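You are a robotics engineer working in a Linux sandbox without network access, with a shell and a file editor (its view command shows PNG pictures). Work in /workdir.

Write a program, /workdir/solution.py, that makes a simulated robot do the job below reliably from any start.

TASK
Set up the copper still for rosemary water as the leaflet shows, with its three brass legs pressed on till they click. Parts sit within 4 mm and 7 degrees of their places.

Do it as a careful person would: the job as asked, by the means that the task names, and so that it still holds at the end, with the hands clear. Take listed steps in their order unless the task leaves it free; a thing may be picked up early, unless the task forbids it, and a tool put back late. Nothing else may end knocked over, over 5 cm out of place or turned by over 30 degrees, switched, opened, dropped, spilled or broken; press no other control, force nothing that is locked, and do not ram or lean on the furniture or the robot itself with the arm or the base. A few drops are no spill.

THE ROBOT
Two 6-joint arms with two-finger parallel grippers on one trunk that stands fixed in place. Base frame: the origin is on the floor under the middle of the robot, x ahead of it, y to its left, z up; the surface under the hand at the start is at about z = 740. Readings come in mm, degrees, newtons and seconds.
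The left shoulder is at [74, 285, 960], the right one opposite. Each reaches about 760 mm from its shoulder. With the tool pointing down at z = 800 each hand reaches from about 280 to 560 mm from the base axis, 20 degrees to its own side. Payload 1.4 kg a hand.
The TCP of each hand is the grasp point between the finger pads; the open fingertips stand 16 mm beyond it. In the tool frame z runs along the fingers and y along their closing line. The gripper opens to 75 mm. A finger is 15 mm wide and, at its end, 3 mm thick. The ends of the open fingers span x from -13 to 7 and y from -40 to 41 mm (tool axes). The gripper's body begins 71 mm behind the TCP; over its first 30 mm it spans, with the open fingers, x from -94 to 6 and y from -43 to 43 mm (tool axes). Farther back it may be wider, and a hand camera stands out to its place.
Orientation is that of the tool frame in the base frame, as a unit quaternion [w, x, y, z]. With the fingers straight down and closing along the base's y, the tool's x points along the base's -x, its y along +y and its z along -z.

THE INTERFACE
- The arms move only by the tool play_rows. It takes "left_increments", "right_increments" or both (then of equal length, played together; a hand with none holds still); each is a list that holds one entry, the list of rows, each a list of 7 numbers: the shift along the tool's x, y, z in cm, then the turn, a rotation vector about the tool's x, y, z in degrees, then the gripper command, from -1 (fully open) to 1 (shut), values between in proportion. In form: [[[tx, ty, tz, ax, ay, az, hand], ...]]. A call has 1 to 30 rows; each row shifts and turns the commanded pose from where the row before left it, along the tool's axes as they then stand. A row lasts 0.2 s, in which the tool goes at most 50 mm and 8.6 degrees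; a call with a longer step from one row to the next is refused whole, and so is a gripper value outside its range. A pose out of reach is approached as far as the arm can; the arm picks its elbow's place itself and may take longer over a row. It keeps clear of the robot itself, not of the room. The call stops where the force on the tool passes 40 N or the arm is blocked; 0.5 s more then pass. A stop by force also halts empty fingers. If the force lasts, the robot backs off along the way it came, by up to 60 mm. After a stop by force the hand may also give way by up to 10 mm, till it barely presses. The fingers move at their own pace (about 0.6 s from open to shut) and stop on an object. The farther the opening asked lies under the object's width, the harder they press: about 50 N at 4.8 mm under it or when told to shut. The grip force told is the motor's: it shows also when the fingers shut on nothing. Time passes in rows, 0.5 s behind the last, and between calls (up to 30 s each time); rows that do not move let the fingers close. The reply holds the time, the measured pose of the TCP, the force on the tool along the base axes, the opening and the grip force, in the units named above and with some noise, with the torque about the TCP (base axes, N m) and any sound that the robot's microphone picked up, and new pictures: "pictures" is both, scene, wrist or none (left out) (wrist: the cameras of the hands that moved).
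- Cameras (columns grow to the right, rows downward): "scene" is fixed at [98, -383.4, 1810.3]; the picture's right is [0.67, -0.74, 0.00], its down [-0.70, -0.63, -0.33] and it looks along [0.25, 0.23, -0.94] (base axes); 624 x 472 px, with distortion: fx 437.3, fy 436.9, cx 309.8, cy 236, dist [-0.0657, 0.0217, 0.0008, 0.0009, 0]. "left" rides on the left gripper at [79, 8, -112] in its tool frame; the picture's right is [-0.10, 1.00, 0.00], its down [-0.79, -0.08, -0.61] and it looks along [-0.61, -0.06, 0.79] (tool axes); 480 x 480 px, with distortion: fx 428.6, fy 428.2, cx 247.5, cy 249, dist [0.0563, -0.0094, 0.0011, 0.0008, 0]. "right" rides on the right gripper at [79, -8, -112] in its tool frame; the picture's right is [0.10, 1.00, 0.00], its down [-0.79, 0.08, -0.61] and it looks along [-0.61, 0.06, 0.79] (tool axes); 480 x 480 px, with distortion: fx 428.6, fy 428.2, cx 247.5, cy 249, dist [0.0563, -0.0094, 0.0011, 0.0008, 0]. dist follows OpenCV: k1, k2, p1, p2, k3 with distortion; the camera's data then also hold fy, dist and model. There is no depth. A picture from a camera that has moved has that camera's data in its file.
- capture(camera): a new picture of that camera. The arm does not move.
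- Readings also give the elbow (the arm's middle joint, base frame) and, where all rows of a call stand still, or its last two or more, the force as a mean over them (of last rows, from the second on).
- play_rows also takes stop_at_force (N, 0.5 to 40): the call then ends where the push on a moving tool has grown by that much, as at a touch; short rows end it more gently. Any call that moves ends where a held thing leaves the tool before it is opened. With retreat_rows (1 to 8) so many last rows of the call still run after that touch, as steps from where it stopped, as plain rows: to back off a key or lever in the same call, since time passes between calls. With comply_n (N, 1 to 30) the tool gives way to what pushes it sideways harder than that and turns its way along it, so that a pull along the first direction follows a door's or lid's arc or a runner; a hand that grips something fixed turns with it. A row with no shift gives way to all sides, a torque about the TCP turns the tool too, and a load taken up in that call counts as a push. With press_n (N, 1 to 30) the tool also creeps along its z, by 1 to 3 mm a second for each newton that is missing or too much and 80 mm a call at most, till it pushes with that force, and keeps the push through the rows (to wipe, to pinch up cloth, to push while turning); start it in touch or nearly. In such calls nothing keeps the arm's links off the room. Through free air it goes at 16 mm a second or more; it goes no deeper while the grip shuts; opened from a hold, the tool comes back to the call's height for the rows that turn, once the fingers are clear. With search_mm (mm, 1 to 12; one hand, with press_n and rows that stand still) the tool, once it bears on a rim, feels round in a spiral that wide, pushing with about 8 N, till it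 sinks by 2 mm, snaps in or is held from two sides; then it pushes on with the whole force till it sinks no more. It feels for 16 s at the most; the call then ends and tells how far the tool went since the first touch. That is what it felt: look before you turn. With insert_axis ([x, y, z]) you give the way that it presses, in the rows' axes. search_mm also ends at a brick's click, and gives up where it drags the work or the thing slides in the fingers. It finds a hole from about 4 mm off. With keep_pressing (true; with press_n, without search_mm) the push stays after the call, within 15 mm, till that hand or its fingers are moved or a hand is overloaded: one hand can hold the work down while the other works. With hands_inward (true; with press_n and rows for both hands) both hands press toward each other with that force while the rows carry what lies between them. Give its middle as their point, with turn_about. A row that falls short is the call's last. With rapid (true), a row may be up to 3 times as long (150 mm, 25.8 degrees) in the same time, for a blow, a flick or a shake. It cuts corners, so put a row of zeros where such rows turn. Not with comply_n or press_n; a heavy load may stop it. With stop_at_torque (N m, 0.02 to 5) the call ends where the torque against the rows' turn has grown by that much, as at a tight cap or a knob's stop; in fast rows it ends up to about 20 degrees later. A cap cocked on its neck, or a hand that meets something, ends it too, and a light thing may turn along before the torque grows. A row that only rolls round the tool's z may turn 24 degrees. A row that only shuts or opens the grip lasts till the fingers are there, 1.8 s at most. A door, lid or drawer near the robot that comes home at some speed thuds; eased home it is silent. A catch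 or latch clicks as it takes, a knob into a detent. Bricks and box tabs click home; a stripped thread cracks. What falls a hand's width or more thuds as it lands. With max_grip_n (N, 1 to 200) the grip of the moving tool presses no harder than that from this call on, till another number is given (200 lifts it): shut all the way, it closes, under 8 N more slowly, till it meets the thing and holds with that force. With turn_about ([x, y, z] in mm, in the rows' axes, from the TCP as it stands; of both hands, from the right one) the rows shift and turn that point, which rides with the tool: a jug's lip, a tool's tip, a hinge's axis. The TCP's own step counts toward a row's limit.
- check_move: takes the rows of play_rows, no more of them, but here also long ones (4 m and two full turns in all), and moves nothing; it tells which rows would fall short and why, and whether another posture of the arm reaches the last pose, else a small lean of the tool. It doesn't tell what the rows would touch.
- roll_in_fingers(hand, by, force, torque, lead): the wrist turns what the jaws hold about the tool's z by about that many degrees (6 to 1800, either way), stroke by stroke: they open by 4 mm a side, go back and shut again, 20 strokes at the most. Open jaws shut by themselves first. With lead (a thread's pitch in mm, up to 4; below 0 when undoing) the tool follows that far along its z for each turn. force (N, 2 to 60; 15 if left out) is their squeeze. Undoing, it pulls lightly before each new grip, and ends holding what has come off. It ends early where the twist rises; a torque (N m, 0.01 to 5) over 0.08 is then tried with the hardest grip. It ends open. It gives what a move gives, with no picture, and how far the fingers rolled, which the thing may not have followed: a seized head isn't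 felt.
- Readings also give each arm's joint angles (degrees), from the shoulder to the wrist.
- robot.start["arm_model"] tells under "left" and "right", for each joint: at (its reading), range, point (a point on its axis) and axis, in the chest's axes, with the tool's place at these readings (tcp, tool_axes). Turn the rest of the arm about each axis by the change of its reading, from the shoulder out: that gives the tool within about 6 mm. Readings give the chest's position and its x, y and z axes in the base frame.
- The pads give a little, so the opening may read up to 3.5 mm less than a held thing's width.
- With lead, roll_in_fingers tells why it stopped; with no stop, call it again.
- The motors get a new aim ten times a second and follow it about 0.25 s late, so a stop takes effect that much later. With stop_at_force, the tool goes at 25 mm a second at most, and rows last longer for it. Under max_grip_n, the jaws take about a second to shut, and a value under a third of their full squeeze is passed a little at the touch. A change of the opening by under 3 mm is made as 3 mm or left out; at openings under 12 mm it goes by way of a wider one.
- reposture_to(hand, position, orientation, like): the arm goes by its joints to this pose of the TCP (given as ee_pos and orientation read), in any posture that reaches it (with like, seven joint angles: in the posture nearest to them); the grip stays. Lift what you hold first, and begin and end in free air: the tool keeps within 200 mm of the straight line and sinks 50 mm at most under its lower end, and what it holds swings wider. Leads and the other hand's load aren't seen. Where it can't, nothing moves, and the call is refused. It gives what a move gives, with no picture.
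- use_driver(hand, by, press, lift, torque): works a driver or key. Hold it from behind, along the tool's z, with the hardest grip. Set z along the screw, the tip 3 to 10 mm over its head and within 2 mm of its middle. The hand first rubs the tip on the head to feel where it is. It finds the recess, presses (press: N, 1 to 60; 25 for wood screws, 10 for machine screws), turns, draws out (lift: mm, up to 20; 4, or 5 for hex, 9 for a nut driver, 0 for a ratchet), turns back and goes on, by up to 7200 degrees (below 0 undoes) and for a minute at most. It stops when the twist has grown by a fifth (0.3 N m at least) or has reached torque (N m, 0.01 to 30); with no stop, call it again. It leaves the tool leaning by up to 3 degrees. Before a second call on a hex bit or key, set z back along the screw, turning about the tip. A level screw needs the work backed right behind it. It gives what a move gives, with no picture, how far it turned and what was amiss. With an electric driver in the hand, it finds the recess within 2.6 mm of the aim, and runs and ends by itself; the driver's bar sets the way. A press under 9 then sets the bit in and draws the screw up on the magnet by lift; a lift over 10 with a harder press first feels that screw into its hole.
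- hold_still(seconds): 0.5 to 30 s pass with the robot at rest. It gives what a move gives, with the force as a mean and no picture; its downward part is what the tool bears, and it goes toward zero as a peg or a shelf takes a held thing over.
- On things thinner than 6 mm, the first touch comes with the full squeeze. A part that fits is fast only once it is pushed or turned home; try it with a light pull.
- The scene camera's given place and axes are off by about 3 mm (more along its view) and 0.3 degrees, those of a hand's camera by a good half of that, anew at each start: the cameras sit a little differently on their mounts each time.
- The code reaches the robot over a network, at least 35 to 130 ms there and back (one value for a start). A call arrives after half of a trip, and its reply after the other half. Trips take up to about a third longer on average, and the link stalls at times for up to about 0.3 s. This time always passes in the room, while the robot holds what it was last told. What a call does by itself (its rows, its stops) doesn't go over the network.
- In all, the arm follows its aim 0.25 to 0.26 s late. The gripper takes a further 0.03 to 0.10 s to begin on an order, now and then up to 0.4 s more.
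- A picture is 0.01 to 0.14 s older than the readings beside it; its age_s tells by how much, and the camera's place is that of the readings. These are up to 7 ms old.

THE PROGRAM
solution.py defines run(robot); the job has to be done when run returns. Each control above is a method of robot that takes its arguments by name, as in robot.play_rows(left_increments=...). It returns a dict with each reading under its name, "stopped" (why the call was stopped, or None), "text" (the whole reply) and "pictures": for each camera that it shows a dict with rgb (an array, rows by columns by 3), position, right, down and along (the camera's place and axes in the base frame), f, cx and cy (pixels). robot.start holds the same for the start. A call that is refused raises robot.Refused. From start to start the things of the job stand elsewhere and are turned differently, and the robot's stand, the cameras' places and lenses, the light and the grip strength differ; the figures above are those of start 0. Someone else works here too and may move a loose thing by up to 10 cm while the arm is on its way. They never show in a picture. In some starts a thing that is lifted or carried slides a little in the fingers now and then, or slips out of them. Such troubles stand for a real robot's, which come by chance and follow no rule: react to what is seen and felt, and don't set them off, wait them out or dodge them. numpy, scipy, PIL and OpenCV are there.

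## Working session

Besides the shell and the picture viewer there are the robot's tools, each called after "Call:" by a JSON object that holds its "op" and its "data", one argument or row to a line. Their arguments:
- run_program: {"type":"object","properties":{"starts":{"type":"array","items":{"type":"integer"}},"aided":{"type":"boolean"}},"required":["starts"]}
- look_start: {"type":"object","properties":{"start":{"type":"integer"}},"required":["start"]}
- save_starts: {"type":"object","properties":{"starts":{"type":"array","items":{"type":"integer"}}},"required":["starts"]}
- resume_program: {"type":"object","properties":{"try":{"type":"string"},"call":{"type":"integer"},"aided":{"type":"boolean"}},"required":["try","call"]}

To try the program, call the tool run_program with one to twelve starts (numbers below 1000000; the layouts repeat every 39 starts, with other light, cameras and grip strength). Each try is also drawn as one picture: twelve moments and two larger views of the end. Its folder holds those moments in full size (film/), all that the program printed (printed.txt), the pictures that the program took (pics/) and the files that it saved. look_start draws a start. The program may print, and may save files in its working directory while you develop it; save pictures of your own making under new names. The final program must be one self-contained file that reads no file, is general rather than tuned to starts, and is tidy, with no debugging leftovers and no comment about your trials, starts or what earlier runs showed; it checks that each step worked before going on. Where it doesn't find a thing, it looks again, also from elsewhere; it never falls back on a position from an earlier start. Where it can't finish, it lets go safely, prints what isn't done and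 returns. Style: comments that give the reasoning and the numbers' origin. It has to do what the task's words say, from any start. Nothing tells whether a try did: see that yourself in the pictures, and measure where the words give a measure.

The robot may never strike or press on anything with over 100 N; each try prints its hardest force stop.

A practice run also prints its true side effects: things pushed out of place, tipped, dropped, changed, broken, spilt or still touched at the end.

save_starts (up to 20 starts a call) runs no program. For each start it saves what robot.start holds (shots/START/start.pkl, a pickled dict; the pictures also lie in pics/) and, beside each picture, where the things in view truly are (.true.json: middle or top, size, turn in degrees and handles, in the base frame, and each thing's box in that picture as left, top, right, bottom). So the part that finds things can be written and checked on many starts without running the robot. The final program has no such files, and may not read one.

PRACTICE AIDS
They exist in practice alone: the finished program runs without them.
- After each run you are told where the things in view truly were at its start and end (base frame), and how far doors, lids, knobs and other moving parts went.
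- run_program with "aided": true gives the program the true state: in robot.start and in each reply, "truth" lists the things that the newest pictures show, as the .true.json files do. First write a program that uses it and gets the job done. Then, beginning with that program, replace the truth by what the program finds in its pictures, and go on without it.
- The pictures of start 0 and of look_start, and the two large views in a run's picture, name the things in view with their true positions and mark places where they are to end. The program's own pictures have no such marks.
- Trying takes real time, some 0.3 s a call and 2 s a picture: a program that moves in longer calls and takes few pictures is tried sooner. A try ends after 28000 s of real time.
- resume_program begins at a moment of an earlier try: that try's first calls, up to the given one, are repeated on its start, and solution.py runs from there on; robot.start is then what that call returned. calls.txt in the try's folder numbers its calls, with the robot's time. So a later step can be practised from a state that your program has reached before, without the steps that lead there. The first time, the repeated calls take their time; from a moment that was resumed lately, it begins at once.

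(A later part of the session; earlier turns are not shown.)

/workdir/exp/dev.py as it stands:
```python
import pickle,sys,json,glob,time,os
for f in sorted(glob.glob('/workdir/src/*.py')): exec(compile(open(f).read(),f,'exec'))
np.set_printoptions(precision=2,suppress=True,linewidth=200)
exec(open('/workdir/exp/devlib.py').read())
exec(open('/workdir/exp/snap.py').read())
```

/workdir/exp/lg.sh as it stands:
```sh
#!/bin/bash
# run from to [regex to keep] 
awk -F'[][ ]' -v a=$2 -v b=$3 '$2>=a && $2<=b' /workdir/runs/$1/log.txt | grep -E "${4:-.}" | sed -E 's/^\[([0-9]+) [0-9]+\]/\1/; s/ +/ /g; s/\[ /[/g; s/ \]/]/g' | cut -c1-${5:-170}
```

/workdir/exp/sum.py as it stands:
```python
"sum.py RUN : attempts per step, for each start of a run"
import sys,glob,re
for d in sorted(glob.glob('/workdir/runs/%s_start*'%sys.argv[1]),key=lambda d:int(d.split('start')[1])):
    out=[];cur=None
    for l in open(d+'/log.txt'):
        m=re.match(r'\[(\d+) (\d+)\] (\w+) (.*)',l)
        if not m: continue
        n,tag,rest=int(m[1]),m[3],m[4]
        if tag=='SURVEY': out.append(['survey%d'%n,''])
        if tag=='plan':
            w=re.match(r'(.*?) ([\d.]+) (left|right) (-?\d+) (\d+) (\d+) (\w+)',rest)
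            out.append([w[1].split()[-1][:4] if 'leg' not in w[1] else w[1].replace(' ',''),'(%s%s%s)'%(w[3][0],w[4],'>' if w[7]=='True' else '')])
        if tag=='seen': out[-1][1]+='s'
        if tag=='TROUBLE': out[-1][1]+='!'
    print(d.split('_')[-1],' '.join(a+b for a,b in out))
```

Call:
{"op": "run_program", "data": {
  "starts": [39,40,44,48,49,51,64,66,71,72,75,76],
  "aided": true
}}

```text
start 39: the program ran to its end; ended at 2635 s after 1194 calls; force stops 0; side effects: none; picture: runs/024_start39/film.png
truly, at the start (base frame, mm): still plinth middle [393.0, -140.0, 764.0], turned -90.0 degrees; copper boiler middle [453.0, 82.0, 783.0], turned -90.0 degrees; red seal middle [338.0, 85.0, 753.0], turned -90.0 degrees; copper column middle [458.0, 195.0, 779.0], turned -90.0 degrees; herb basket middle [246.0, 92.0, 780.0], turned -90.0 degrees; red seal middle [428.0, 278.0, 750.0], turned 154.0 degrees; copper dome middle [224.0, 246.0, 779.0], turned 72.0 degrees; drip cone middle [250.0, -562.0, 756.0], turned -133.0 degrees; cooler cradle middle [415.0, -347.0, 756.0], turned 98.0 degrees; copper cooler middle [532.0, -441.0, 776.0], turned 40.0 degrees; copper coil middle [321.0, -498.0, 795.0], turned -15.0 degrees; arched pipe middle [253.0, -140.0, 785.0], turned -90.0 degrees; dial thermometer middle [253.0, -437.0, 763.0], turned 12.0 degrees; brass leg middle [333.0, -330.0, 798.0], turned -90.0 degrees; brass leg middle [333.0, -376.0, 798.0], turned -90.0 degrees; brass leg middle [333.0, -422.0, 798.0], turned -90.0 degrees
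truly, at the end (base frame, mm): still plinth middle [393.0, -140.0, 764.0], turned -90.0 degrees; copper boiler middle [393.0, -73.0, 803.0], turned -104.0 degrees; red seal middle [393.0, -73.0, 835.0], turned -104.0 degrees; copper column middle [394.0, -73.0, 860.0], turned 48.0 degrees; red seal middle [394.0, -73.0, 888.0], turned 98.0 degrees; copper dome middle [394.0, -72.0, 913.0], turned 19.0 degrees; cooler cradle middle [387.0, -202.0, 869.0], turned 150.0 degrees; copper cooler middle [395.0, -205.0, 895.0], turned 59.0 degrees; copper coil middle [395.0, -205.0, 898.0], turned 31.0 degrees; arched pipe middle [395.0, -138.0, 967.0], turned -89.0 degrees; dial thermometer middle [395.0, -138.0, 1002.0], turned 136.0 degrees; brass leg middle [393.0, -252.0, 819.0], turned -57.0 degrees; brass leg middle [353.0, -183.0, 819.0], turned -59.0 degrees; still kit board middle [358.0, -140.0, 754.0], turned -90.0 degrees
[276] bottle the right arm stopped: out of reach
[287] bottle the right arm stopped: out of reach
[447] column the left arm stopped: stopped in row 12 (left hand): the held thing left the tool; the commanded pose is now the measured one
[467] column the fingers shut to 0 mm on the column
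[472] column the column is not where it was
[1129] thermometer the thermometer is not where it was
[1144] thermometer the thermometer is not where it was
undone: []

start 40: the program ran to its end; ended at 2412 s after 1084 calls; force stops 0; side effects: none; picture: runs/024_start40/film.png
truly, at the start (base frame, mm): still plinth middle [443.0, -90.0, 764.0], turned -90.0 degrees; copper boiler middle [503.0, 132.0, 783.0], turned -90.0 degrees; red seal middle [388.0, 135.0, 753.0], turned -90.0 degrees; copper column middle [462.0, 390.0, 765.0], turned 8.0 degrees; herb basket middle [296.0, 142.0, 780.0], turned -90.0 degrees; red seal middle [395.0, 343.0, 745.0], turned 118.0 degrees; copper dome middle [335.0, 238.0, 779.0], turned -29.0 degrees; blue bottle middle [257.0, -100.0, 775.0], turned -63.0 degrees; drip cone middle [449.0, -448.0, 764.0], turned -136.0 degrees; cooler cradle middle [491.0, -315.0, 756.0], turned -70.0 degrees; copper cooler middle [273.0, -504.0, 776.0], turned 157.0 degrees; copper coil middle [485.0, -519.0, 787.0], turned 29.0 degrees; arched pipe middle [303.0, -90.0, 785.0], turned -90.0 degrees; dial thermometer middle [358.0, -436.0, 763.0], turned -82.0 degrees; brass leg middle [383.0, -280.0, 798.0], turned -90.0 degrees; brass leg middle [383.0, -326.0, 798.0], turned -90.0 degrees
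truly, at the end (base frame, mm): still plinth middle [443.0, -90.0, 764.0], turned -90.0 degrees; copper boiler middle [443.0, -23.0, 803.0], turned -116.0 degrees; red seal middle [443.0, -23.0, 835.0], turned -90.0 degrees; copper column middle [444.0, -23.0, 860.0], turned -154.0 degrees; red seal middle [444.0, -23.0, 888.0], turned 71.0 degrees; copper dome middle [444.0, -23.0, 913.0], turned -67.0 degrees; cooler cradle middle [443.0, -163.0, 869.0], turned -90.0 degrees; copper cooler middle [443.0, -155.0, 895.0], turned -144.0 degrees; copper coil middle [444.0, -155.0, 898.0], turned 79.0 degrees; arched pipe middle [444.0, -89.0, 967.0], turned -90.0 degrees; dial thermometer middle [444.0, -89.0, 1002.0], turned 9.0 degrees; brass leg middle [483.0, -133.0, 819.0], turned -61.0 degrees; brass leg middle [403.0, -133.0, 819.0], turned -55.0 degrees
[724] leg 3 the right arm stopped: stopped in row 10 (right hand): the held thing left the tool; the commanded pose is now the measured one
[1010] thermometer the thermometer is not where it was
[1025] thermometer the thermometer is not where it was
undone: []

start 44: the simulator could not run this start; take another

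start 48: the program ran to its end; ended at 2744 s after 1198 calls; force stops 0; side effects: none; picture: runs/024_start48/film.png
truly, at the start (base frame, mm): still plinth middle [587.0, -60.0, 764.0], turned -95.0 degrees; copper boiler middle [603.0, 182.0, 783.0], turned -90.0 degrees; red seal middle [493.0, 205.0, 753.0], turned 27.0 degrees; copper column middle [668.0, 443.0, 765.0], turned -12.0 degrees; herb basket middle [384.0, 208.0, 780.0], turned -18.0 degrees; red seal middle [368.0, 375.0, 751.0], turned -34.0 degrees; copper dome middle [516.0, 377.0, 775.0], turned -76.0 degrees; blue bottle middle [354.0, -157.0, 775.0], turned 86.0 degrees; drip cone middle [548.0, -450.0, 756.0], turned 173.0 degrees; cooler cradle middle [574.0, -284.0, 756.0], turned -25.0 degrees; copper cooler middle [409.0, -468.0, 774.0], turned -165.0 degrees; copper coil middle [632.0, -450.0, 787.0], turned 146.0 degrees; arched pipe middle [403.0, -40.0, 785.0], turned -90.0 degrees; dial thermometer middle [458.0, -375.0, 763.0], turned -21.0 degrees; brass leg middle [483.0, -230.0, 798.0], turned -90.0 degrees; brass leg middle [483.0, -276.0, 798.0], turned -90.0 degrees
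truly, at the end (base frame, mm): still plinth middle [587.0, -60.0, 764.0], turned -95.0 degrees; copper boiler middle [594.0, 8.0, 803.0], turned -111.0 degrees; red seal middle [594.0, 8.0, 835.0], turned 44.0 degrees; copper column middle [594.0, 7.0, 860.0], turned -43.0 degrees; red seal middle [594.0, 7.0, 888.0], turned -120.0 degrees; copper dome middle [595.0, 7.0, 913.0], turned -119.0 degrees; blue bottle middle [582.0, -126.0, 795.0], turned 71.0 degrees; cooler cradle middle [589.0, -122.0, 869.0], turned 25.0 degrees; copper cooler middle [583.0, -125.0, 895.0], turned -126.0 degrees; copper coil middle [584.0, -125.0, 898.0], turned 177.0 degrees; arched pipe middle [589.0, -59.0, 967.0], turned -95.0 degrees; dial thermometer middle [589.0, -58.0, 1002.0], turned 24.0 degrees; brass leg middle [623.0, -106.0, 819.0], turned -89.0 degrees; brass leg middle [578.0, -172.0, 819.0], turned -78.0 degrees; brass leg middle [544.0, -100.0, 819.0], turned -63.0 degrees
[387] lower seal the seal is not where it was
undone: []

start 49: the program ran to its end; ended at 2358 s after 1090 calls; force stops 0; side effects: none; picture: runs/024_start49/film.png
truly, at the start (base frame, mm): still plinth middle [530.0, 50.0, 764.0], turned -74.0 degrees; copper boiler middle [553.0, 282.0, 783.0], turned -90.0 degrees; red seal middle [438.0, 285.0, 753.0], turned -90.0 degrees; copper column middle [600.0, 426.0, 779.0], turned -95.0 degrees; herb basket middle [346.0, 292.0, 780.0], turned -90.0 degrees; red seal middle [356.0, 467.0, 752.0], turned -149.0 degrees; copper dome middle [485.0, 529.0, 764.0], turned -150.0 degrees; blue bottle middle [347.0, -149.0, 775.0], turned -52.0 degrees; drip cone middle [303.0, -296.0, 764.0], turned -170.0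 degrees; cooler cradle middle [517.0, -179.0, 756.0], turned 170.0 degrees; copper cooler middle [581.0, -289.0, 778.0], turned -96.0 degrees; copper coil middle [470.0, -321.0, 795.0], turned -54.0 degrees; arched pipe middle [353.0, 60.0, 785.0], turned -90.0 degrees; dial thermometer middle [611.0, -371.0, 755.0], turned 76.0 degrees; brass leg middle [433.0, -130.0, 798.0], turned -90.0 degrees; brass leg middle [433.0, -176.0, 798.0], turned -90.0 degrees
truly, at the end (base frame, mm): still plinth middle [530.0, 50.0, 764.0], turned -74.0 degrees; copper boiler middle [511.0, 116.0, 803.0], turned -98.0 degrees; red seal middle [512.0, 116.0, 835.0], turned -118.0 degrees; copper column middle [513.0, 116.0, 860.0], turned -120.0 degrees; red seal middle [513.0, 115.0, 888.0], turned 154.0 degrees; copper dome middle [513.0, 115.0, 913.0], turned 22.0 degrees; blue bottle middle [549.0, -14.0, 795.0], turned -50.0 degrees; cooler cradle middle [542.0, -12.0, 869.0], turned 166.0 degrees; copper cooler middle [549.0, -13.0, 895.0], turned -68.0 degrees; copper coil middle [550.0, -13.0, 898.0], turned -23.0 degrees; arched pipe middle [531.0, 51.0, 967.0], turned -74.0 degrees; dial thermometer middle [531.0, 51.0, 1002.0], turned 122.0 degrees; brass leg middle [504.0, -2.0, 819.0], turned -76.0 degrees; brass leg middle [580.0, 20.0, 819.0], turned -74.0 degrees
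[271] lower seal the seal is not where it was
undone: []

start 51: the program ran to its end; ended at 2265 s after 1055 calls; force stops 0; side effects: none; picture: runs/024_start51/film.png
truly, at the start (base frame, mm): still plinth middle [393.0, -90.0, 764.0], turned -90.0 degrees; copper boiler middle [453.0, 132.0, 783.0], turned -90.0 degrees; red seal middle [338.0, 135.0, 753.0], turned -90.0 degrees; copper column middle [472.0, 336.0, 771.0], turned -67.0 degrees; herb basket middle [246.0, 142.0, 780.0], turned -90.0 degrees; red seal middle [344.0, 265.0, 753.0], turned -58.0 degrees; copper dome middle [229.0, 333.0, 771.0], turned 126.0 degrees; blue bottle middle [203.0, -274.0, 775.0], turned 55.0 degrees; drip cone middle [248.0, -355.0, 767.0], turned -90.0 degrees; cooler cradle middle [473.0, -304.0, 756.0], turned 83.0 degrees; copper cooler middle [309.0, -524.0, 770.0], turned -140.0 degrees; copper coil middle [270.0, -422.0, 795.0], turned -178.0 degrees; arched pipe middle [253.0, -90.0, 785.0], turned -90.0 degrees; dial thermometer middle [206.0, -499.0, 755.0], turned -166.0 degrees; brass leg middle [333.0, -280.0, 798.0], turned -90.0 degrees; brass leg middle [333.0, -326.0, 798.0], turned -90.0 degrees
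truly, at the end (base frame, mm): still plinth middle [393.0, -90.0, 764.0], turned -90.0 degrees; copper boiler middle [392.0, -21.0, 803.0], turned -104.0 degrees; red seal middle [392.0, -22.0, 888.0], turned -112.0 degrees; copper column middle [392.0, -21.0, 860.0], turned -117.0 degrees; red seal middle [392.0, -21.0, 835.0], turned -97.0 degrees; copper dome middle [392.0, -21.0, 913.0], turned 82.0 degrees; blue bottle middle [394.0, -156.0, 795.0], turned 99.0 degrees; drip cone middle [394.0, -155.0, 827.0], turned -57.0 degrees; cooler cradle middle [387.0, -152.0, 869.0], turned 150.0 degrees; copper cooler middle [393.0, -155.0, 895.0], turned -71.0 degrees; copper coil middle [394.0, -154.0, 898.0], turned -130.0 degrees; arched pipe middle [393.0, -88.0, 967.0], turned -89.0 degrees; dial thermometer middle [393.0, -87.0, 1002.0], turned -145.0 degrees; brass leg middle [353.0, -133.0, 819.0], turned -46.0 degrees; brass leg middle [393.0, -202.0, 819.0], turned -59.0 degrees; still kit board middle [358.0, -90.0, 754.0], turned -90.0 degrees
[774] cradle the right arm stopped: stopped in row 9 (right hand): the held thing left the tool; the commanded pose is now the measured one
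undone: []

start 64: the simulator could not run this start; take another

start 66: the simulator could not run this start; take another

start 71: the simulator could not run this start; take another

start 72: the simulator could not run this start; take another

start 75: the simulator could not run this start; take another

start 76: the simulator could not run this start; take another
```

```bash
cd /workdir; python exp/sum.py 024
```

```text
start39 survey218 boil(l20)s bott(r0)! bott(r0)! bott(r-20)s seal(l20)s cone(r10)s colu(l20)! colu(r30)! colu(l20)! colu(l50)s bask(r20)s seal(l20)sss dome(r30)s leg1(r10)s leg2(r10)s leg3(r10)s crad(r10)s cool(r30)s coil(r30)s pipe(r20)s ther(r30)! ther(r30)! ther(r50)s
start40 survey199 boil(l20)s bott(r10)s seal(l20)s cone(r10)s colu(l70)s bask(r20)s seal(l30)s dome(l30)s leg1(r20)s leg2(r10)s leg3(r20)! leg3(r0)s crad(r10)s cool(r10)s coil(r30)s pipe(r30)ss ther(r30)! ther(r30)! ther(r50)s
start44 
start48 survey268 boil(l50)s bott(r30)s seal(l50)! seal(r40)s cone(r30)s colu(l110>) colu(l90)s bask(r50)s seal(l50)s dome(l60)s leg1(r30)s leg2(r40)s leg3(r30)s crad(r30)s cool(r40)s coil(r50)s pipe(r50)ss ther(r50)s
start49 survey170 boil(l20)s bott(r30)s seal(l20)! seal(l40)s cone(l50)s colu(l30)s bask(l30)s seal(l20)s dome(l90)s leg1(r30)s leg2(r40)s leg3(l30)s crad(r40)s cool(r40)s coil(r50)s pipe(l40)sss ther(r50)s
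start51 survey219 boil(l10)s bott(r0)s seal(l20)s cone(r10)s colu(l10)s bask(l20)s seal(l20)s dome(r50)s leg1(r20)s leg2(r10)s leg3(r10)s crad(r10)! crad(r30)s cool(r10)s coil(r30)s pipe(r20)s ther(r30)s
start64 
start66 
start71 
start72 
start75 
start76 
```

```bash
cd /workdir; for s in 44 64 66 71 72 75 76; do echo $s $(ls runs/024_start$s | tr '\n' ' ' | cut -c1-100) $(tail -1 runs/024_start$s/log.txt | cut -c1-80); done; free -m; df -h /workdir | tail -1; du -sh runs; nproc; ps aux --sort=-rss | head -4 | cut -c1-150
```

```text
44 log.txt pics printed.txt solution.py [122 328] see l plinth q 0.77 e 0.84 n 107 chi 2 [-0.1 -1.5 -1. -0.2 0.1 -0.
64 log.txt pics printed.txt solution.py [206 558] see l plinth q 0.63 e 0.79 n 265 chi 1 [-0.4 0. -0.7 -0. 0.1 0.
66 log.txt pics printed.txt solution.py [106 263] see l plinth q 0.56 e 0.79 n 80 chi 1 [ 0.6 0.7 0.7 0.1 -0.1 0.
71 log.txt pics printed.txt solution.py [125 309] see r plinth q 0.72 e 0.79 n 114 chi 0 [ 0.6 -0.2 0.3 -0. -0.1 0.
72 log.txt pics printed.txt solution.py [119 316] see r plinth q 0.44 e 0.51 n 73 chi 2 [ 0.6 -6. 0.1 0. 0. 2.4
75 log.txt pics printed.txt solution.py [176 478] see l plinth q 0.73 e 0.84 n 450 chi 1 [-0.5 0.5 -0.4 0. 0. 0.
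76 log.txt pics printed.txt solution.py [110 274] see r plinth q 0.64 e 0.70 n 52 chi 1 [-0.9 0.9 -1.1 0.2 0.1 -0.
               total        used        free      shared  buff/cache   available
Mem:            3987         345        3713          13         105        3642
Swap:              0           0           0
/dev/vda        252G  4.8G   77G   6% /
3.2G	runs
2
USER       PID %CPU %MEM    VSZ   RSS TTY      STAT START   TIME COMMAND
root         1  0.5  0.3  66360 14236 ?        S<Ll Dec27   2:36 /process_api --firecracker-init --addr 0.0.0.0:2024 --max-ws-buffer-size 32768 --bloc
agent    11597  0.0  0.1   7112  4200 ?        R    00:03   0:00 ps aux --sort=-rss
```

```bash
cd /workdir; cat src/b_shape.py
```

```text
# ----------------------------------------------------------------------------------------------
# Shapes: turned pieces and convex blocks. They give the edges seen from a point (to be matched
# with a picture), what a ray hits (to tell what is hidden) and distances (to keep clear).
# ----------------------------------------------------------------------------------------------
MAT, TABLE, WOOD, COPPER, BRASS, RED, BLUE, STEEL, BLACK, WHITE, HERB, MIRROR, OTHER = range(13)


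class Lathe:
    """A profile of (radius, height[, material]) corners turned about the z axis of `at`.

    It runs outward along the foot, up the outside and inward over the top. A material holds
    from its corner on. A plain piece shows no edge but its silhouette; `trust` weighs its edges."""

    def __init__(self, *corners, at=np.eye(4), plain=False, trust=1.0):
        self.at, self.plain, self.trust = at, plain, trust
        self.rz = np.array([c[:2] for c in corners], float)
        materials = [corners[0][2]]
        for corner in corners[1:-1]:
            materials.append(corner[2] if len(corner) > 2 else materials[-1])
        self.material = np.array(materials)


def rod(start, end, radius, material):
    along = np.subtract(end, start)
    return Lathe((0, 0, material), (radius, 0), (radius, norm(along)), (0, norm(along)),
                 at=pose(swing(Z, along), start), plain=True)


class Hull:
    def __init__(self, corners, material):
        self.corners, self.material = np.array(corners, float), material
        self.planes = np.unique(ConvexHull(self.corners).equations.round(6), axis=0)


class Box(Hull):
    """With a `rounding` (the radius of its edges) a box shows its silhouette as edges."""

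    def __init__(self, low, high, material=OTHER, rounding=0.0):
        self.low, self.high, self.rounding = np.array(low, float), np.array(high, float), rounding
        super().__init__(list(itertools.product(*zip(self.low + rounding / 4, self.high - rounding / 4))), material)


class Shape:
    SPACING = 1.5       # mm between edge samples: about 4 px at the fingers

    def __init__(self, *pieces):
        self.hulls = [p for p in pieces if isinstance(p, Hull)]
        self.lathes = [p for p in pieces if isinstance(p, Lathe)]
        strips = [(p.at[:3, 3], p.at[:3, 2], p.rz[i], p.rz[i + 1], p.material[i], p.trust)
                  for p in self.lathes for i in range(len(p.material))]
        self.origin, self.axis, self.start, self.end, self.material, strip_trust = map(np.array, zip(*strips))
        self.length = norm(self.end - self.start)
        self.normal = unit(self.end - self.start)[:, ::-1] * [1, -1]
        rows = [row for piece in self.lathes for row in self._circles(piece)]
        rows += [row for box in self.hulls if getattr(box, "rounding", 0) for row in self._box_edges(box)]
        self.points, self.tangents, self.face_a, self.face_b, self.sharp, self.rounding, trust = map(
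            np.concatenate, zip(*rows))
        counts = (self.length / self.SPACING).round().astype(int) * (self.normal[:, 0] > 0.05)
        self.limb_strip = np.repeat(np.arange(len(counts)), counts)
        self.limb_share = np.concatenate([(np.arange(n) + 0.5) / max(n, 1) for n in counts])
        self.trust = np.r_[trust, np.tile(strip_trust[self.limb_strip], 2)]
        self.corners = np.concatenate([self.points] + [hull.corners for hull in self.hulls])
        self.low, self.high = self.corners.min(0), self.corners.max(0)
        self.centre = (self.low + self.high) / 2
        self.radius = norm(self.corners - self.centre).max() + 1

    def skin(self):
        """A few points spread evenly over the surface, each the farthest from those before it."""
        points = self.edges(self.centre + [1e4, 0, 0])[0]
        chosen, far = [], norm(points - self.centre)
        for _ in range(48):
            chosen.append(points[far.argmax()])
            far = np.minimum(far, norm(points - chosen[-1]))
        return np.array(chosen)

    def _circles(self, piece):
        """Points on the circle of each corner, with the faces that meet there."""
        normals = unit(np.diff(piece.rz, axis=0))[:, ::-1] * [1, -1]
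        closed = np.allclose(piece.rz[0], piece.rz[-1])
        for i, (r, z) in enumerate(piece.rz[:-1] if closed else piece.rz):
            if r < 0.5:
                continue
            a, b = (i - 1, i) if closed else (max(i - 1, 0), min(i, len(normals) - 1))
            sharp = not piece.plain and (
                a == b or normals[a] @ normals[b] < 0.85 or piece.material[a] != piece.material[b])
            turn = np.linspace(0, 360, max(16, int(2 * np.pi * r / self.SPACING)), endpoint=False)
            out, up = direction(turn) @ piece.at[:3, :3].T, piece.at[:3, 2]
            yield (piece.at[:3, 3] + r * out + z * up, np.cross(up, out), normals[a, 0] * out + normals[a, 1] * up,
                   normals[b, 0] * out + normals[b, 1] * up, np.full(len(out), sharp), np.zeros(len(out)),
                   np.full(len(out), piece.trust))

    def _box_edges(self, box):
        ends = np.array([box.low + box.rounding, box.high - box.rounding])
        for (k, i, j), a, b in itertools.product(((0, 1, 2), (1, 2, 0), (2, 0, 1)), (0, 1), (0, 1)):
            count = int((box.high - box.low)[k] / 3 / self.SPACING + 0.25)
            points, ones = np.zeros((count, 3)), np.ones((count, 1))
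            points[:, k] = np.linspace(*ends[:, k], count + 2)[1:-1]
            points[:, i], points[:, j] = ends[a, i], ends[b, j]
            yield (points, ones * np.eye(3)[k], ones * (2 * a - 1) * np.eye(3)[i], ones * (2 * b - 1) * np.eye(3)[j],
                   np.full(count, False), np.full(count, box.rounding), np.ones(count))

    def edges(self, eye):
        """Points, tangents and whether each is an edge as seen from `eye` (nothing hidden yet)."""
        sight = eye - self.points
        front_a, front_b = np.sum(self.face_a * sight, 1) > 0, np.sum(self.face_b * sight, 1) > 0
        rim = unit(np.cross(self.tangents, sight))
        rim *= (self.rounding * np.sign(np.sum(rim * (self.face_a + self.face_b), 1)))[:, None]
        points, tangents = [self.points + rim], [self.tangents]
        active = [(front_a != front_b) | self.sharp & front_a]
        # A cone's silhouette is the pair of its lines along which the normal is square to the sight.
        i = self.limb_strip
        axis, (nr, nz), run = self.axis[i], self.normal[i].T, (self.end - self.start)[i]
        r, z = (self.start[i] + self.limb_share[:, None] * run).T
        height = np.sum((eye - self.origin[i]) * axis, 1)
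        toward = eye - self.origin[i] - height[:, None] * axis
        cosine = (r - nz * (height - z) / nr) / np.maximum(norm(toward), 1e-6)
        sine = np.sqrt(np.clip(1 - cosine ** 2, 0, 1))
        for sign in (-1, 1):
            out = cosine[:, None] * unit(toward) + sign * sine[:, None] * np.cross(axis, unit(toward))
            points.append(self.origin[i] + r[:, None] * out + z[:, None] * axis)
            tangents.append(unit(run[:, :1] * out + run[:, 1:] * axis))
            active.append(sine > 0)
        return np.concatenate(points), np.concatenate(tangents), np.concatenate(active)

    def hit(self, eye, rays):
        """Distance to, and material of, the first surface along each unit ray from `eye`."""
        distance, material = np.full(len(rays), np.inf), np.full(len(rays), OTHER)
        offset = self.centre - eye
        near = np.flatnonzero(offset @ offset - np.maximum(rays @ offset, 0) ** 2 < self.radius ** 2)
        if not len(near):
            return distance, material
        rays = rays[near]
        with np.errstate(all="ignore"):
            # On a strip nr * r = k - nz * z; squared, this is a quadratic along the ray.
            (nr, nz), e = self.normal.T, eye - self.origin
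            ez, dz = np.sum(e * self.axis, 1), rays @ self.axis.T
            dd, ed, ee = 1 - dz * dz, rays @ e.T - ez * dz, np.sum(e * e, 1) - ez * ez
            k = np.sum(self.normal * self.start, 1) - nz * ez
            a, b, c = nr * nr * dd - (nz * dz) ** 2, nr * nr * ed + k * nz * dz, nr * nr * ee - k * k
            t = (-b - np.sign(nr) * np.sqrt(np.where(nr == 0, 0, b * b - a * c))) / a
            r, z = np.sqrt(ee + t * (2 * ed + t * dd)) - self.start[:, 0], ez + t * dz - self.start[:, 1]
            along = z * nr - r * nz
            t = np.where((t > 0) & (along >= 0) & (along <= self.length) & (abs(r * nr + z * nz) < 0.02), t, np.inf)
            best, kind = t.min(1), self.material[t.argmin(1)]
            for hull in self.hulls:
                slope = hull.planes[:, :3] @ rays.T
                t = -(hull.planes @ np.r_[eye, 1])[:, None] / slope
                enter, leave = np.where(slope < 0, t, -np.inf).max(0), np.where(slope >= 0, t, np.inf).min(0)
                first = (enter < leave) & (enter > 0) & (enter < best)
                best, kind = np.where(first, enter, best), np.where(first, hull.material, kind)
        distance[near], material[near] = best, kind
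        return distance, material

    def distance(self, points, reach):
        """How far each point lies outside (negative: inside); `reach` stands for anything farther."""
        result = np.full(len(points), float(reach))
        near = np.flatnonzero(np.all((points > self.low - reach) & (points < self.high + reach), 1))
        if not len(near):
            return result
        p = points[near]
        z = p @ self.axis.T - np.sum(self.origin * self.axis, 1)
        square = np.sum(p * p, 1)[:, None] - 2 * p @ self.origin.T + np.sum(self.origin ** 2, 1)
        r, z = np.sqrt(np.maximum(square - z * z, 0)) - self.start[:, 0], z - self.start[:, 1]
        (nr, nz), rows = self.normal.T, np.arange(len(p))
        along, out = z * nr - r * nz, r * nr + z * nz
        beyond = along - np.clip(along, 0, self.length)
        nearest = (out * out + 1.01 * beyond * beyond).argmin(1)
        out, beyond = out[rows, nearest], beyond[rows, nearest]
        best = np.hypot(out, beyond) * np.where(out < -abs(beyond), -1, 1)
        for hull in self.hulls:
            best = np.minimum(best, (hull.planes[:, :3] @ p.T + hull.planes[:, 3:]).max(0))
        result[near] = np.minimum(best, reach)
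        return result


def trace(scene, rays):
    """Distance, material and index of the first of the (shape, pose) along each ray from the origin."""
    distance, material, index = np.full(len(rays), np.inf), np.full(len(rays), OTHER), np.full(len(rays), -1)
    for k, (shape, T) in enumerate(scene):
        d, m = shape.hit(-T[:3, 3] @ T[:3, :3], rays @ T[:3, :3])
        first = d < distance
        distance[first], material[first], index[first] = d[first], m[first], k
    return distance, material, index


def distance_to(scene, points, reach):
    flat, best = points.reshape(-1, 3), np.full(points.size // 3, float(reach))
    low, high = flat.min(0), flat.max(0)
    for shape, T in scene:
        centre = apply(T, shape.centre)
        if norm(centre - np.clip(centre, low, high)) < shape.radius + reach:
            best = np.minimum(best, shape.distance((flat - T[:3, 3]) @ T[:3, :3], reach))
    return best.reshape(points.shape[:-1])


# The hand in the tool's frame, after the task's figures and triangulation in the cameras' pictures.
# Sections of a finger: z, x of its back edge, x of its front edge, thickness.
FINGER = np.array([[15, -5, 5.5, 2.6], [10, -12, 6, 3.3], [-7, -26, 6.5, 6.2], [-20, -37, 7, 10.6],
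                   [-45, -60, 7, 21], [-62, -94, 7, 26]])


@functools.lru_cache(maxsize=None)
def hand_shape(opening):
    """Fingers and the plate that they run on come first: they are what the hand's camera sees."""
    half = opening / 2
    fingers = [Hull([(x, sign * (half + y), z) for z, back, front, thick in FINGER[i:i + 2]
                     for x in (back, front) for y in (0, thick)], BLACK)
               for sign in (-1, 1) for i in range(len(FINGER) - 1)]
    wide = max(45, half + 26)
    return Shape(*fingers, Box((-94, -wide, -88), (7, wide, -61), BLACK), Box((-98, -15, -115), (-70, 15, -88), BLACK),
                 Box((64, -22, -134), (102, 22, -98), BLACK), rod((-44, 0, -200), (-44, 0, -88), 30, BLACK),
                 rod((-20, 0, -118), (70, 0, -118), 9, BLACK))


@functools.lru_cache(maxsize=None)
def hand_balls(opening):
    """Rows of x, y, z, radius that fill the hand, the finer the nearer the fingertips."""
    balls = []
    for z in (13.7, 10, 5, -1, -8, -17, -28, -41, -54):
        back, front, thick = (np.interp(-z, -FINGER[:, 0], FINGER[:, k]) for k in (1, 2, 3))
        for x in np.linspace(back + thick / 2, front - thick / 2, 3 if z > 10 else 4):
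            balls += [(x, sign * (opening + thick) / 2, z, thick / 2) for sign in (-1, 1)]
    wide = max(45, opening / 2 + 26) - 13
    balls += [(x, y, -74, 15) for x in np.linspace(-81, -6, 4) for y in np.linspace(-wide, wide, 5)]
    balls += [(-44, 0, z, 33) for z in (-110, -140, -170)] + [(-84, 0, -102, 18)]
    balls += [(x, 0, -118, 12) for x in (0, 20, 40, 60)] + [(83, y, -116, 21) for y in (-7, 7)]
    return np.array(balls)


def link_balls(points, axes):
    """Balls along upper arm, forearm and wrist, and on the motor of joint 5, which sticks out."""
    centres = [points[..., j, :] * (1 - t) + points[..., j + 1, :] * t
               for j, shares in ((1, (0.5, 0.75, 1)), (2, (0.2, 0.4, 0.6, 0.8, 1)), (3, (0.5,))) for t in shares]
    centres.append(points[..., 4, :] - 58 * axes[..., 4, :])
    return np.stack(centres, -2), np.array([45, 45, 55, 55, 50, 45, 42, 42, 38, 40])
```

```bash
cd /workdir; for s in 44 64 66 71 72 75 76 39 48; do echo -n "$s $(date -r runs/024_start$s/log.txt +%T) $(wc -c < runs/024_start$s/printed.txt); "; done; echo; exp/lg.sh 024_start39 262 292 'plan|reach|TROU' 100; exp/lg.sh 024_start39 425 490 'plan|reach|TROU|see . col' 100;  exp/lg.sh 024_start39 1120 1160 'plan|reach|TROU|see . ther' 100; python exp/truth.py 024_start39 440 490 column plinth | cut -c1-110
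```

```text
44 23:02:35 0; 64 23:19:26 0; 66 23:02:29 0; 71 23:02:37 0; 72 23:02:40 0; 75 23:19:17 0; 76 23:02:35 0; 39 23:52:09 454; 48 23:51:21 57; 
262 plan bottle 4.73 right 0 18 23 False [212.92 -267.23 773.64]
276 TROUBLE the right arm stopped: out of reach
276 plan bottle 6.07 right 0 18 23 False [213.2 -267.4 773.21]
287 TROUBLE the right arm stopped: out of reach
287 plan bottle 6.31 right -20 18 1 False [212.9 -267.29 773.27]
428 plan column 4.42 left 20 50 23 False [451.97 206.04 778.77]
434 see l column q 0.67 e 0.70 n 331 chi 1 [0.4 -0. 0.4 0. 0.1 0.]
438 see l column q 0.69 e 0.73 n 325 chi 2 [-0.7 -0. -0.4 -0. 0.1 -0.]
441 see l column q 0.72 e 0.75 n 345 chi 1 [0.2 -0.1 0.4 -0. -0.1 -0.]
441 reach [-0.75 -0.45 -1.17]
444 see l column q 0.76 e 0.78 n 329 chi 2 [2.3 -0.8 0.5 -0. -0.6 0.]
447 TROUBLE the left arm stopped: stopped in row 12 (left hand): the held thing left the tool; the c
454 see r column q 0.53 e 0.55 n 25 chi 3 [0.2 -2.4 -1.5 5.7 0.9 -0.]
454 plan column 5.8 right 30 50 6 False [412.22 -29.6 797.56]
457 see r column q 0.25 e 0.35 n 196 chi 1 [0.7 1.8 0.3 1.2 -0.7 0.]
457 see r column q 0.24 e 0.30 n 116 chi 3 [-0.2 -0.1 -1.2 10. -2.4 -0.]
461 see r column q 0.16 e 0.24 n 53 chi 1 [-1.2 -1.2 -0.7 -1. 0.6 -0.]
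461 see r column q 0.57 e 0.58 n 26 chi 0 [-1. -2.1 -0.7 -1.3 2.5 -0.]
464 reach [-1.01 -1.17 -1.26]
467 TROUBLE the fingers shut to 0 mm on the column
467 plan column 6.57 left 20 50 23 False [412.04 -30.92 796.66]
472 see l column q 0.19 e 0.27 n 115 chi 14 [0.3 -21.6 2.2 -10.8 0.3 -0.]
472 see l column q 0.37 e 0.40 n 154 chi 14 [-16.5 -22.2 -2.7 -5.9 6.9 0.]
472 TROUBLE the column is not where it was
477 see r column q 0.21 e 0.32 n 152 chi 3 [7.3 -7.3 2.4 -2.2 -3.9 -0.]
480 see r column q 0.32 e 0.40 n 161 chi 9 [-18.8 2.3 -0.8 0.9 11. 0.]
480 see r column q 0.32 e 0.38 n 160 chi 6 [-4.1 -3.5 2.9 1.5 -10.4 0.]
483 see r column q 0.26 e 0.34 n 175 chi 3 [-9.1 5.5 2.3 5.3 5.6 0.]
483 see r column q 0.31 e 0.36 n 71 chi 6 [-8.5 -2.9 -2.8 8.3 -1.8 0.]
1120 see r thermometer q 0.42 e 0.59 n 144 chi 4 [-0.8 -0.1 0.7 1.1 1.5 -0.]
1120 see r thermometer q 0.44 e 0.62 n 139 chi 0 [-0.7 -1.6 -1. 1. 1.9 -0.]
1124 see r thermometer q 0.37 e 0.61 n 156 chi 2 [0.3 -0.6 0.1 -0.3 -0.1 -0.]
1124 see r thermometer q 0.38 e 0.63 n 148 chi 1 [1.3 -3.6 -1.7 -1.1 -0.4 -0.]
1127 see r thermometer q 0.32 e 0.56 n 155 chi 5 [0.3 -0.8 0.4 -0.6 -0.2 -0.]
1127 see r thermometer q 0.33 e 0.59 n 156 chi 0 [0.8 -1.7 -0. 0.5 -0.4 -0.]
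1129 TROUBLE the thermometer is not where it was
1132 see r thermometer q 0.38 e 0.61 n 141 chi 1 [0.2 -0.4 0.3 0. -0. -0.]
1132 see r thermometer q 0.39 e 0.64 n 131 chi 0 [0.5 -2.8 -1.2 -0.2 -0. -0.]
1132 plan thermometer 6.18 right 30 30 19 False [261.7 -431.08 761.95]
1135 see r thermometer q 0.38 e 0.61 n 141 chi 1 [0.2 -0. -0. 0.1 -0. -0.]
1135 see r thermometer q 0.40 e 0.63 n 126 chi 0 [0.5 -2.1 -1.4 0.1 0.1 -0.]
1139 see r thermometer q 0.37 e 0.60 n 156 chi 1 [0.3 -0.5 0.1 -0.1 -0.1 -0.]
1139 see r thermometer q 0.38 e 0.63 n 149 chi 0 [1. -3. -1.4 -1. -0.2 -0.]
1142 see r thermometer q 0.32 e 0.58 n 158 chi 4 [0.4 -0.4 0.5 0.1 -0.1 -0.]
1142 see r thermometer q 0.32 e 0.58 n 158 chi 0 [0.6 -0.8 0.3 0.7 -0.1 -0.]
1144 TROUBLE the thermometer is not where it was
1147 see r thermometer q 0.40 e 0.64 n 140 chi 0 [0.1 -0.2 0.1 0. 0. -0.]
1147 see r thermometer q 0.41 e 0.67 n 130 chi 0 [0.5 -2.8 -1.6 0.1 0. -0.]
1147 plan thermometer 6.54 right 50 30 18 False [261.74 -431.17 761.83]
1150 see r thermometer q 0.39 e 0.64 n 141 chi 0 [-0.3 -0.1 0. 0. 0. -0.]
1150 see r thermometer q 0.39 e 0.63 n 138 chi 0 [-0.2 -0.5 -0.3 0.4 -0.2 -0.]
1154 see r thermometer q 0.39 e 0.66 n 149 chi 2 [0.7 0. 0.1 0. -0.1 0.]
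1154 see r thermometer q 0.41 e 0.67 n 149 chi 0 [0.8 -0.7 -0.1 0.2 -0.1 -0.]
1157 see r thermometer q 0.36 e 0.58 n 130 chi 1 [0.2 -0.2 0.2 0. -0. -0.]
1157 see r thermometer q 0.40 e 0.62 n 106 chi 0 [-0.1 0.5 -0.2 2.5 0.6 -0.]
1157 reach [0.12 -0.43 0.27]
1160 see r thermometer q 0.45 e 0.65 n 99 chi 2 [-0.3 -0.3 -0.4 2.4 0.5 -0.]
441 l true [ 65. 335.  15.] tilt 0  err [-7.9  1.7  0.5] tilt 0.2  col0.72
444 l true [ 62. 336.  42.] tilt 0  err [-7.   0.7  0.6] tilt 0.2  col0.76
454 r true [  6. 204.   9.] tilt 90  err [  11.5 -103.    24.9] tilt 5.3  pli0.60 col0.53 sea0.53
457 r true [  6. 204.   9.] tilt 90  err [  11.5 -103.    24.9] tilt 5.3  pli0.76 col0.25 col0.24
461 r true [  6. 204.   9.] tilt 90  err [  11.4 -104.4   24. ] tilt 5.3  col0.16 col0.57
464 r true [  6. 204.   9.] tilt 90  err [  11.4 -104.4   24. ] tilt 5.3  
472 l true [  6. 204.   9.] tilt 90  err [  11.4 -104.4   24. ] tilt 5.3  pli0.58 col0.19 col0.37
477 r true [  6. 204.   9.] tilt 90  err [  11.4 -104.4   24. ] tilt 5.3  pli0.68 col0.21
480 r true [  6. 204.   9.] tilt 90  err [  11.3 -104.4   24. ] tilt 5.3  pli0.35 pli0.35 col0.32 col0.32
483 r true [  6. 204.   9.] tilt 90  err [  11.3 -104.4   24. ] tilt 5.3  pli0.49 col0.26 col0.31
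```

```bash
cd /workdir; exp/lg.sh 024_start40 712 750 'plan|reach|TROU|see . leg' 100;  python exp/truth.py 024_start40 1000 1040 thermometer plinth | cut -c1-110; exp/lg.sh 024_start51 760 790 'plan|reach|TROU|see . cra' 100; python exp/truth.py 024_start51 765 790 cradle plinth | cut -c1-110;  exp/lg.sh 024_start48 380 395 'plan|reach|TROU|see . seal' 100; exp/lg.sh 024_start49 262 280 'plan|reach|TROU|see . seal' 100
```

```text
712 see r leg q 0.80 e 0.84 n 177 chi 0 [-0.1 0.1 0.2 -0. 0. 0.]
716 see r leg q 0.82 e 0.85 n 201 chi 1 [-0.3 -0.2 0. -0. -0. -0.]
719 see r leg q 0.79 e 0.80 n 201 chi 1 [-0. 0.1 -0. 0. -0.1 0.]
719 reach [-0.24 0.54 0.3]
722 see r leg q 0.84 e 0.86 n 131 chi 0 [0.2 0.2 0.2 0.1 -0.3 0.]
724 TROUBLE the right arm stopped: stopped in row 10 (right hand): the held thing left the tool; the
732 see r leg q 0.81 e 0.85 n 84 chi 20 [8.1 -10.1 2.7 -0.6 -0.6 0.]
732 plan leg 3 4.71 right 0 14 23 False [363.46 -265.65 800.83]
735 see r leg q 0.73 e 0.80 n 171 chi 5 [3.4 0.2 -2.2 -0. -3.4 0.]
739 see r leg q 0.69 e 0.77 n 201 chi 1 [0.7 -0.2 -0.1 -0.1 -0.2 -0.]
742 see r leg q 0.76 e 0.82 n 203 chi 2 [0.7 0.2 -0.1 0. -0.1 0.]
742 reach [1.74 0.6 0.52]
745 see r leg q 0.75 e 0.79 n 97 chi 0 [0.4 -0.2 -0.3 -0.2 -0.1 -0.]
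750 see r leg q 0.76 e 0.81 n 98 chi 0 [0.3 0.1 -0.5 0.2 0. 0.]
1001 r true [ -85. -346.   -1.] tilt 0  err [-0.1 -0.3 -0.4] tilt 1.8  the0.50
1005 r true [ -85. -346.   -1.] tilt 0  err [ 0.1 -0.4 -0.6] tilt 1.6  the0.39 the0.44
1008 r true [ -85. -346.   -1.] tilt 0  err [ 0.1 -0.4 -0.6] tilt 1.6  the0.31 the0.33
1013 r true [ -85. -346.   -1.] tilt 0  err [ 0.1 -0.4 -0.5] tilt 1.5  the0.39 the0.41
1016 r true [ -85. -346.   -1.] tilt 0  err [ 0.1 -0.4 -0.6] tilt 1.5  the0.49
1020 r true [ -85. -346.   -1.] tilt 0  err [ 0.2 -0.5 -0.7] tilt 1.4  the0.40 the0.44
1023 r true [ -85. -346.   -1.] tilt 0  err [ 0.2 -0.5 -0.7] tilt 1.4  the0.29 the0.31
1028 r true [ -85. -346.   -1.] tilt 0  err [ 0.2 -0.5 -0.6] tilt 1.4  the0.39 the0.41
1031 r true [ -85. -346.   -1.] tilt 0  err [ 0.2 -0.5 -0.7] tilt 1.3  the0.38 the0.40
1035 r true [ -85. -346.   -1.] tilt 0  err [ 0.3 -0.5 -0.7] tilt 1.3  the0.44 the0.46
1038 r true [ -85. -346.   -1.] tilt 0  err [ 0.3 -0.6 -0.7] tilt 1.2  the0.38 the0.39
762 see r cradle q 0.73 e 0.78 n 439 chi 1 [0.4 -0.7 -0.3 -0.3 0.1 -0.]
766 see r cradle q 0.72 e 0.76 n 444 chi 0 [0.1 -0.1 -0.1 -0. 0. 0.]
769 see r cradle q 0.68 e 0.74 n 432 chi 2 [0.3 -0.5 -0.1 -0.1 -0.1 0.]
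769 reach [-0.7 -0.89 -1.32]
772 see r cradle q 0.68 e 0.74 n 435 chi 0 [-0.1 -0.2 -0.2 -0. -0.1 0.2]
774 TROUBLE the right arm stopped: stopped in row 9 (right hand): the held thing left the tool; the 
780 see r cradle q 0.78 e 0.81 n 355 chi 3 [-4.4 0. -1.4 0.9 -2.1 -0.1]
780 plan cradle 4.84 right 30 69 16 False [445.11 -295.81 757.28]
784 see r cradle q 0.76 e 0.81 n 414 chi 2 [-1. -1.1 -1.3 -0.1 0.1 -0.1]
789 see r cradle q 0.71 e 0.78 n 402 chi 0 [-0.1 0.2 -0.1 0. 0. 0.]
766 r true [  80. -214.   -8.] tilt 0  err [-4.2 -8.1 -0. ] tilt 0.4  cra0.72
769 r true [  80. -214.   -8.] tilt 0  err [-4.  -8.1 -0.2] tilt 0.4  cra0.68
772 r true [  77. -213.   15.] tilt 1  err [-3.  -8.2 -0.2] tilt 1.1  cra0.68
780 r true [  61. -201.   -8.] tilt 0  err [-3.  -7.   1.6] tilt 0.2  pli0.55 dri0.69 cra0.78
784 r true [  61. -201.   -8.] tilt 0  err [-1.7 -7.7  0.4] tilt 0.1  pli0.53 cra0.76
789 r true [  61. -201.   -8.] tilt 0  err [-1.7 -7.7  0.4] tilt 0.1  cra0.71
383 see l seal q 0.66 e 0.73 n 317 chi 1 [1.7 -0.2 0.7 -0.4 -0. -0.]
387 see l seal q 0.00 e 0.04 n 340 chi 0 [-0.3 0.1 -0.3 0. 0.1 0.]
387 see l seal q 0.01 e 0.10 n 299 chi 16 [-12.6 -15.7 1.5 -7.2 6.1 -0.]
387 TROUBLE the seal is not where it was
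390 see l seal q 0.00 e 0.03 n 302 chi 0 [0.3 0.1 -0.2 0. -0.1 0.]
390 see l seal q 0.01 e 0.10 n 272 chi 9 [-8. -9.1 7.2 -0.9 2.1 0.]
394 see l seal q 0.00 e 0.02 n 307 chi 0 [0. -0. -0. -0. 0. -0.]
394 see l seal q 0.00 e 0.03 n 224 chi 3 [-5.1 6.4 -3.4 1.1 0.9 0.]
267 see l seal q 0.61 e 0.68 n 307 chi 0 [0.9 -0.4 -0.3 -0.3 -0.4 -0.]
271 see l seal q 0.00 e 0.04 n 329 chi 0 [0.3 0.1 0. -0.1 -0.1 0.]
271 see l seal q 0.00 e 0.07 n 248 chi 9 [-3.6 13.8 -3. 2.1 -2.6 0.]
271 TROUBLE the seal is not where it was
274 see l seal q 0.00 e 0.03 n 314 chi 0 [-0.1 -0.1 -0.1 0. -0. 0.]
274 see l seal q 0.00 e 0.05 n 246 chi 8 [2.1 12.8 -2.4 -5.1 -2. -0.]
278 see l seal q 0.00 e 0.04 n 311 chi 0 [0.1 0. 0. 0. -0. -0.]
278 see l seal q 0.00 e 0.06 n 301 chi 12 [-7.6 15.3 4.2 0.7 1.6 0.]
```

```bash
cd /workdir; wc -l src/*.py exp/hook.py solution.py; cat exp/build.sh; ls runs | tail -20
```

```text
   169 src/a_kin.py
   238 src/b_shape.py
   140 src/c_parts.py
   270 src/d_pic.py
   118 src/d_search.py
    75 src/e_belief.py
   237 src/f_arm.py
   213 src/g_cell.py
   121 src/h_plan.py
   189 src/i_survey.py
   344 src/j_build.py
    96 exp/hook.py
  2210 solution.py
  4420 total
#!/bin/bash
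cd /workdir; cat src/*.py "$@" > solution.py; python -m py_compile solution.py && wc -l solution.py
020_start23
020_start3
020_start30
020_start35
020_start7
021_start30
022_start30
023_start30
024_start39
024_start40
024_start44
024_start48
024_start49
024_start51
024_start64
024_start66
024_start71
024_start72
024_start75
024_start76
```

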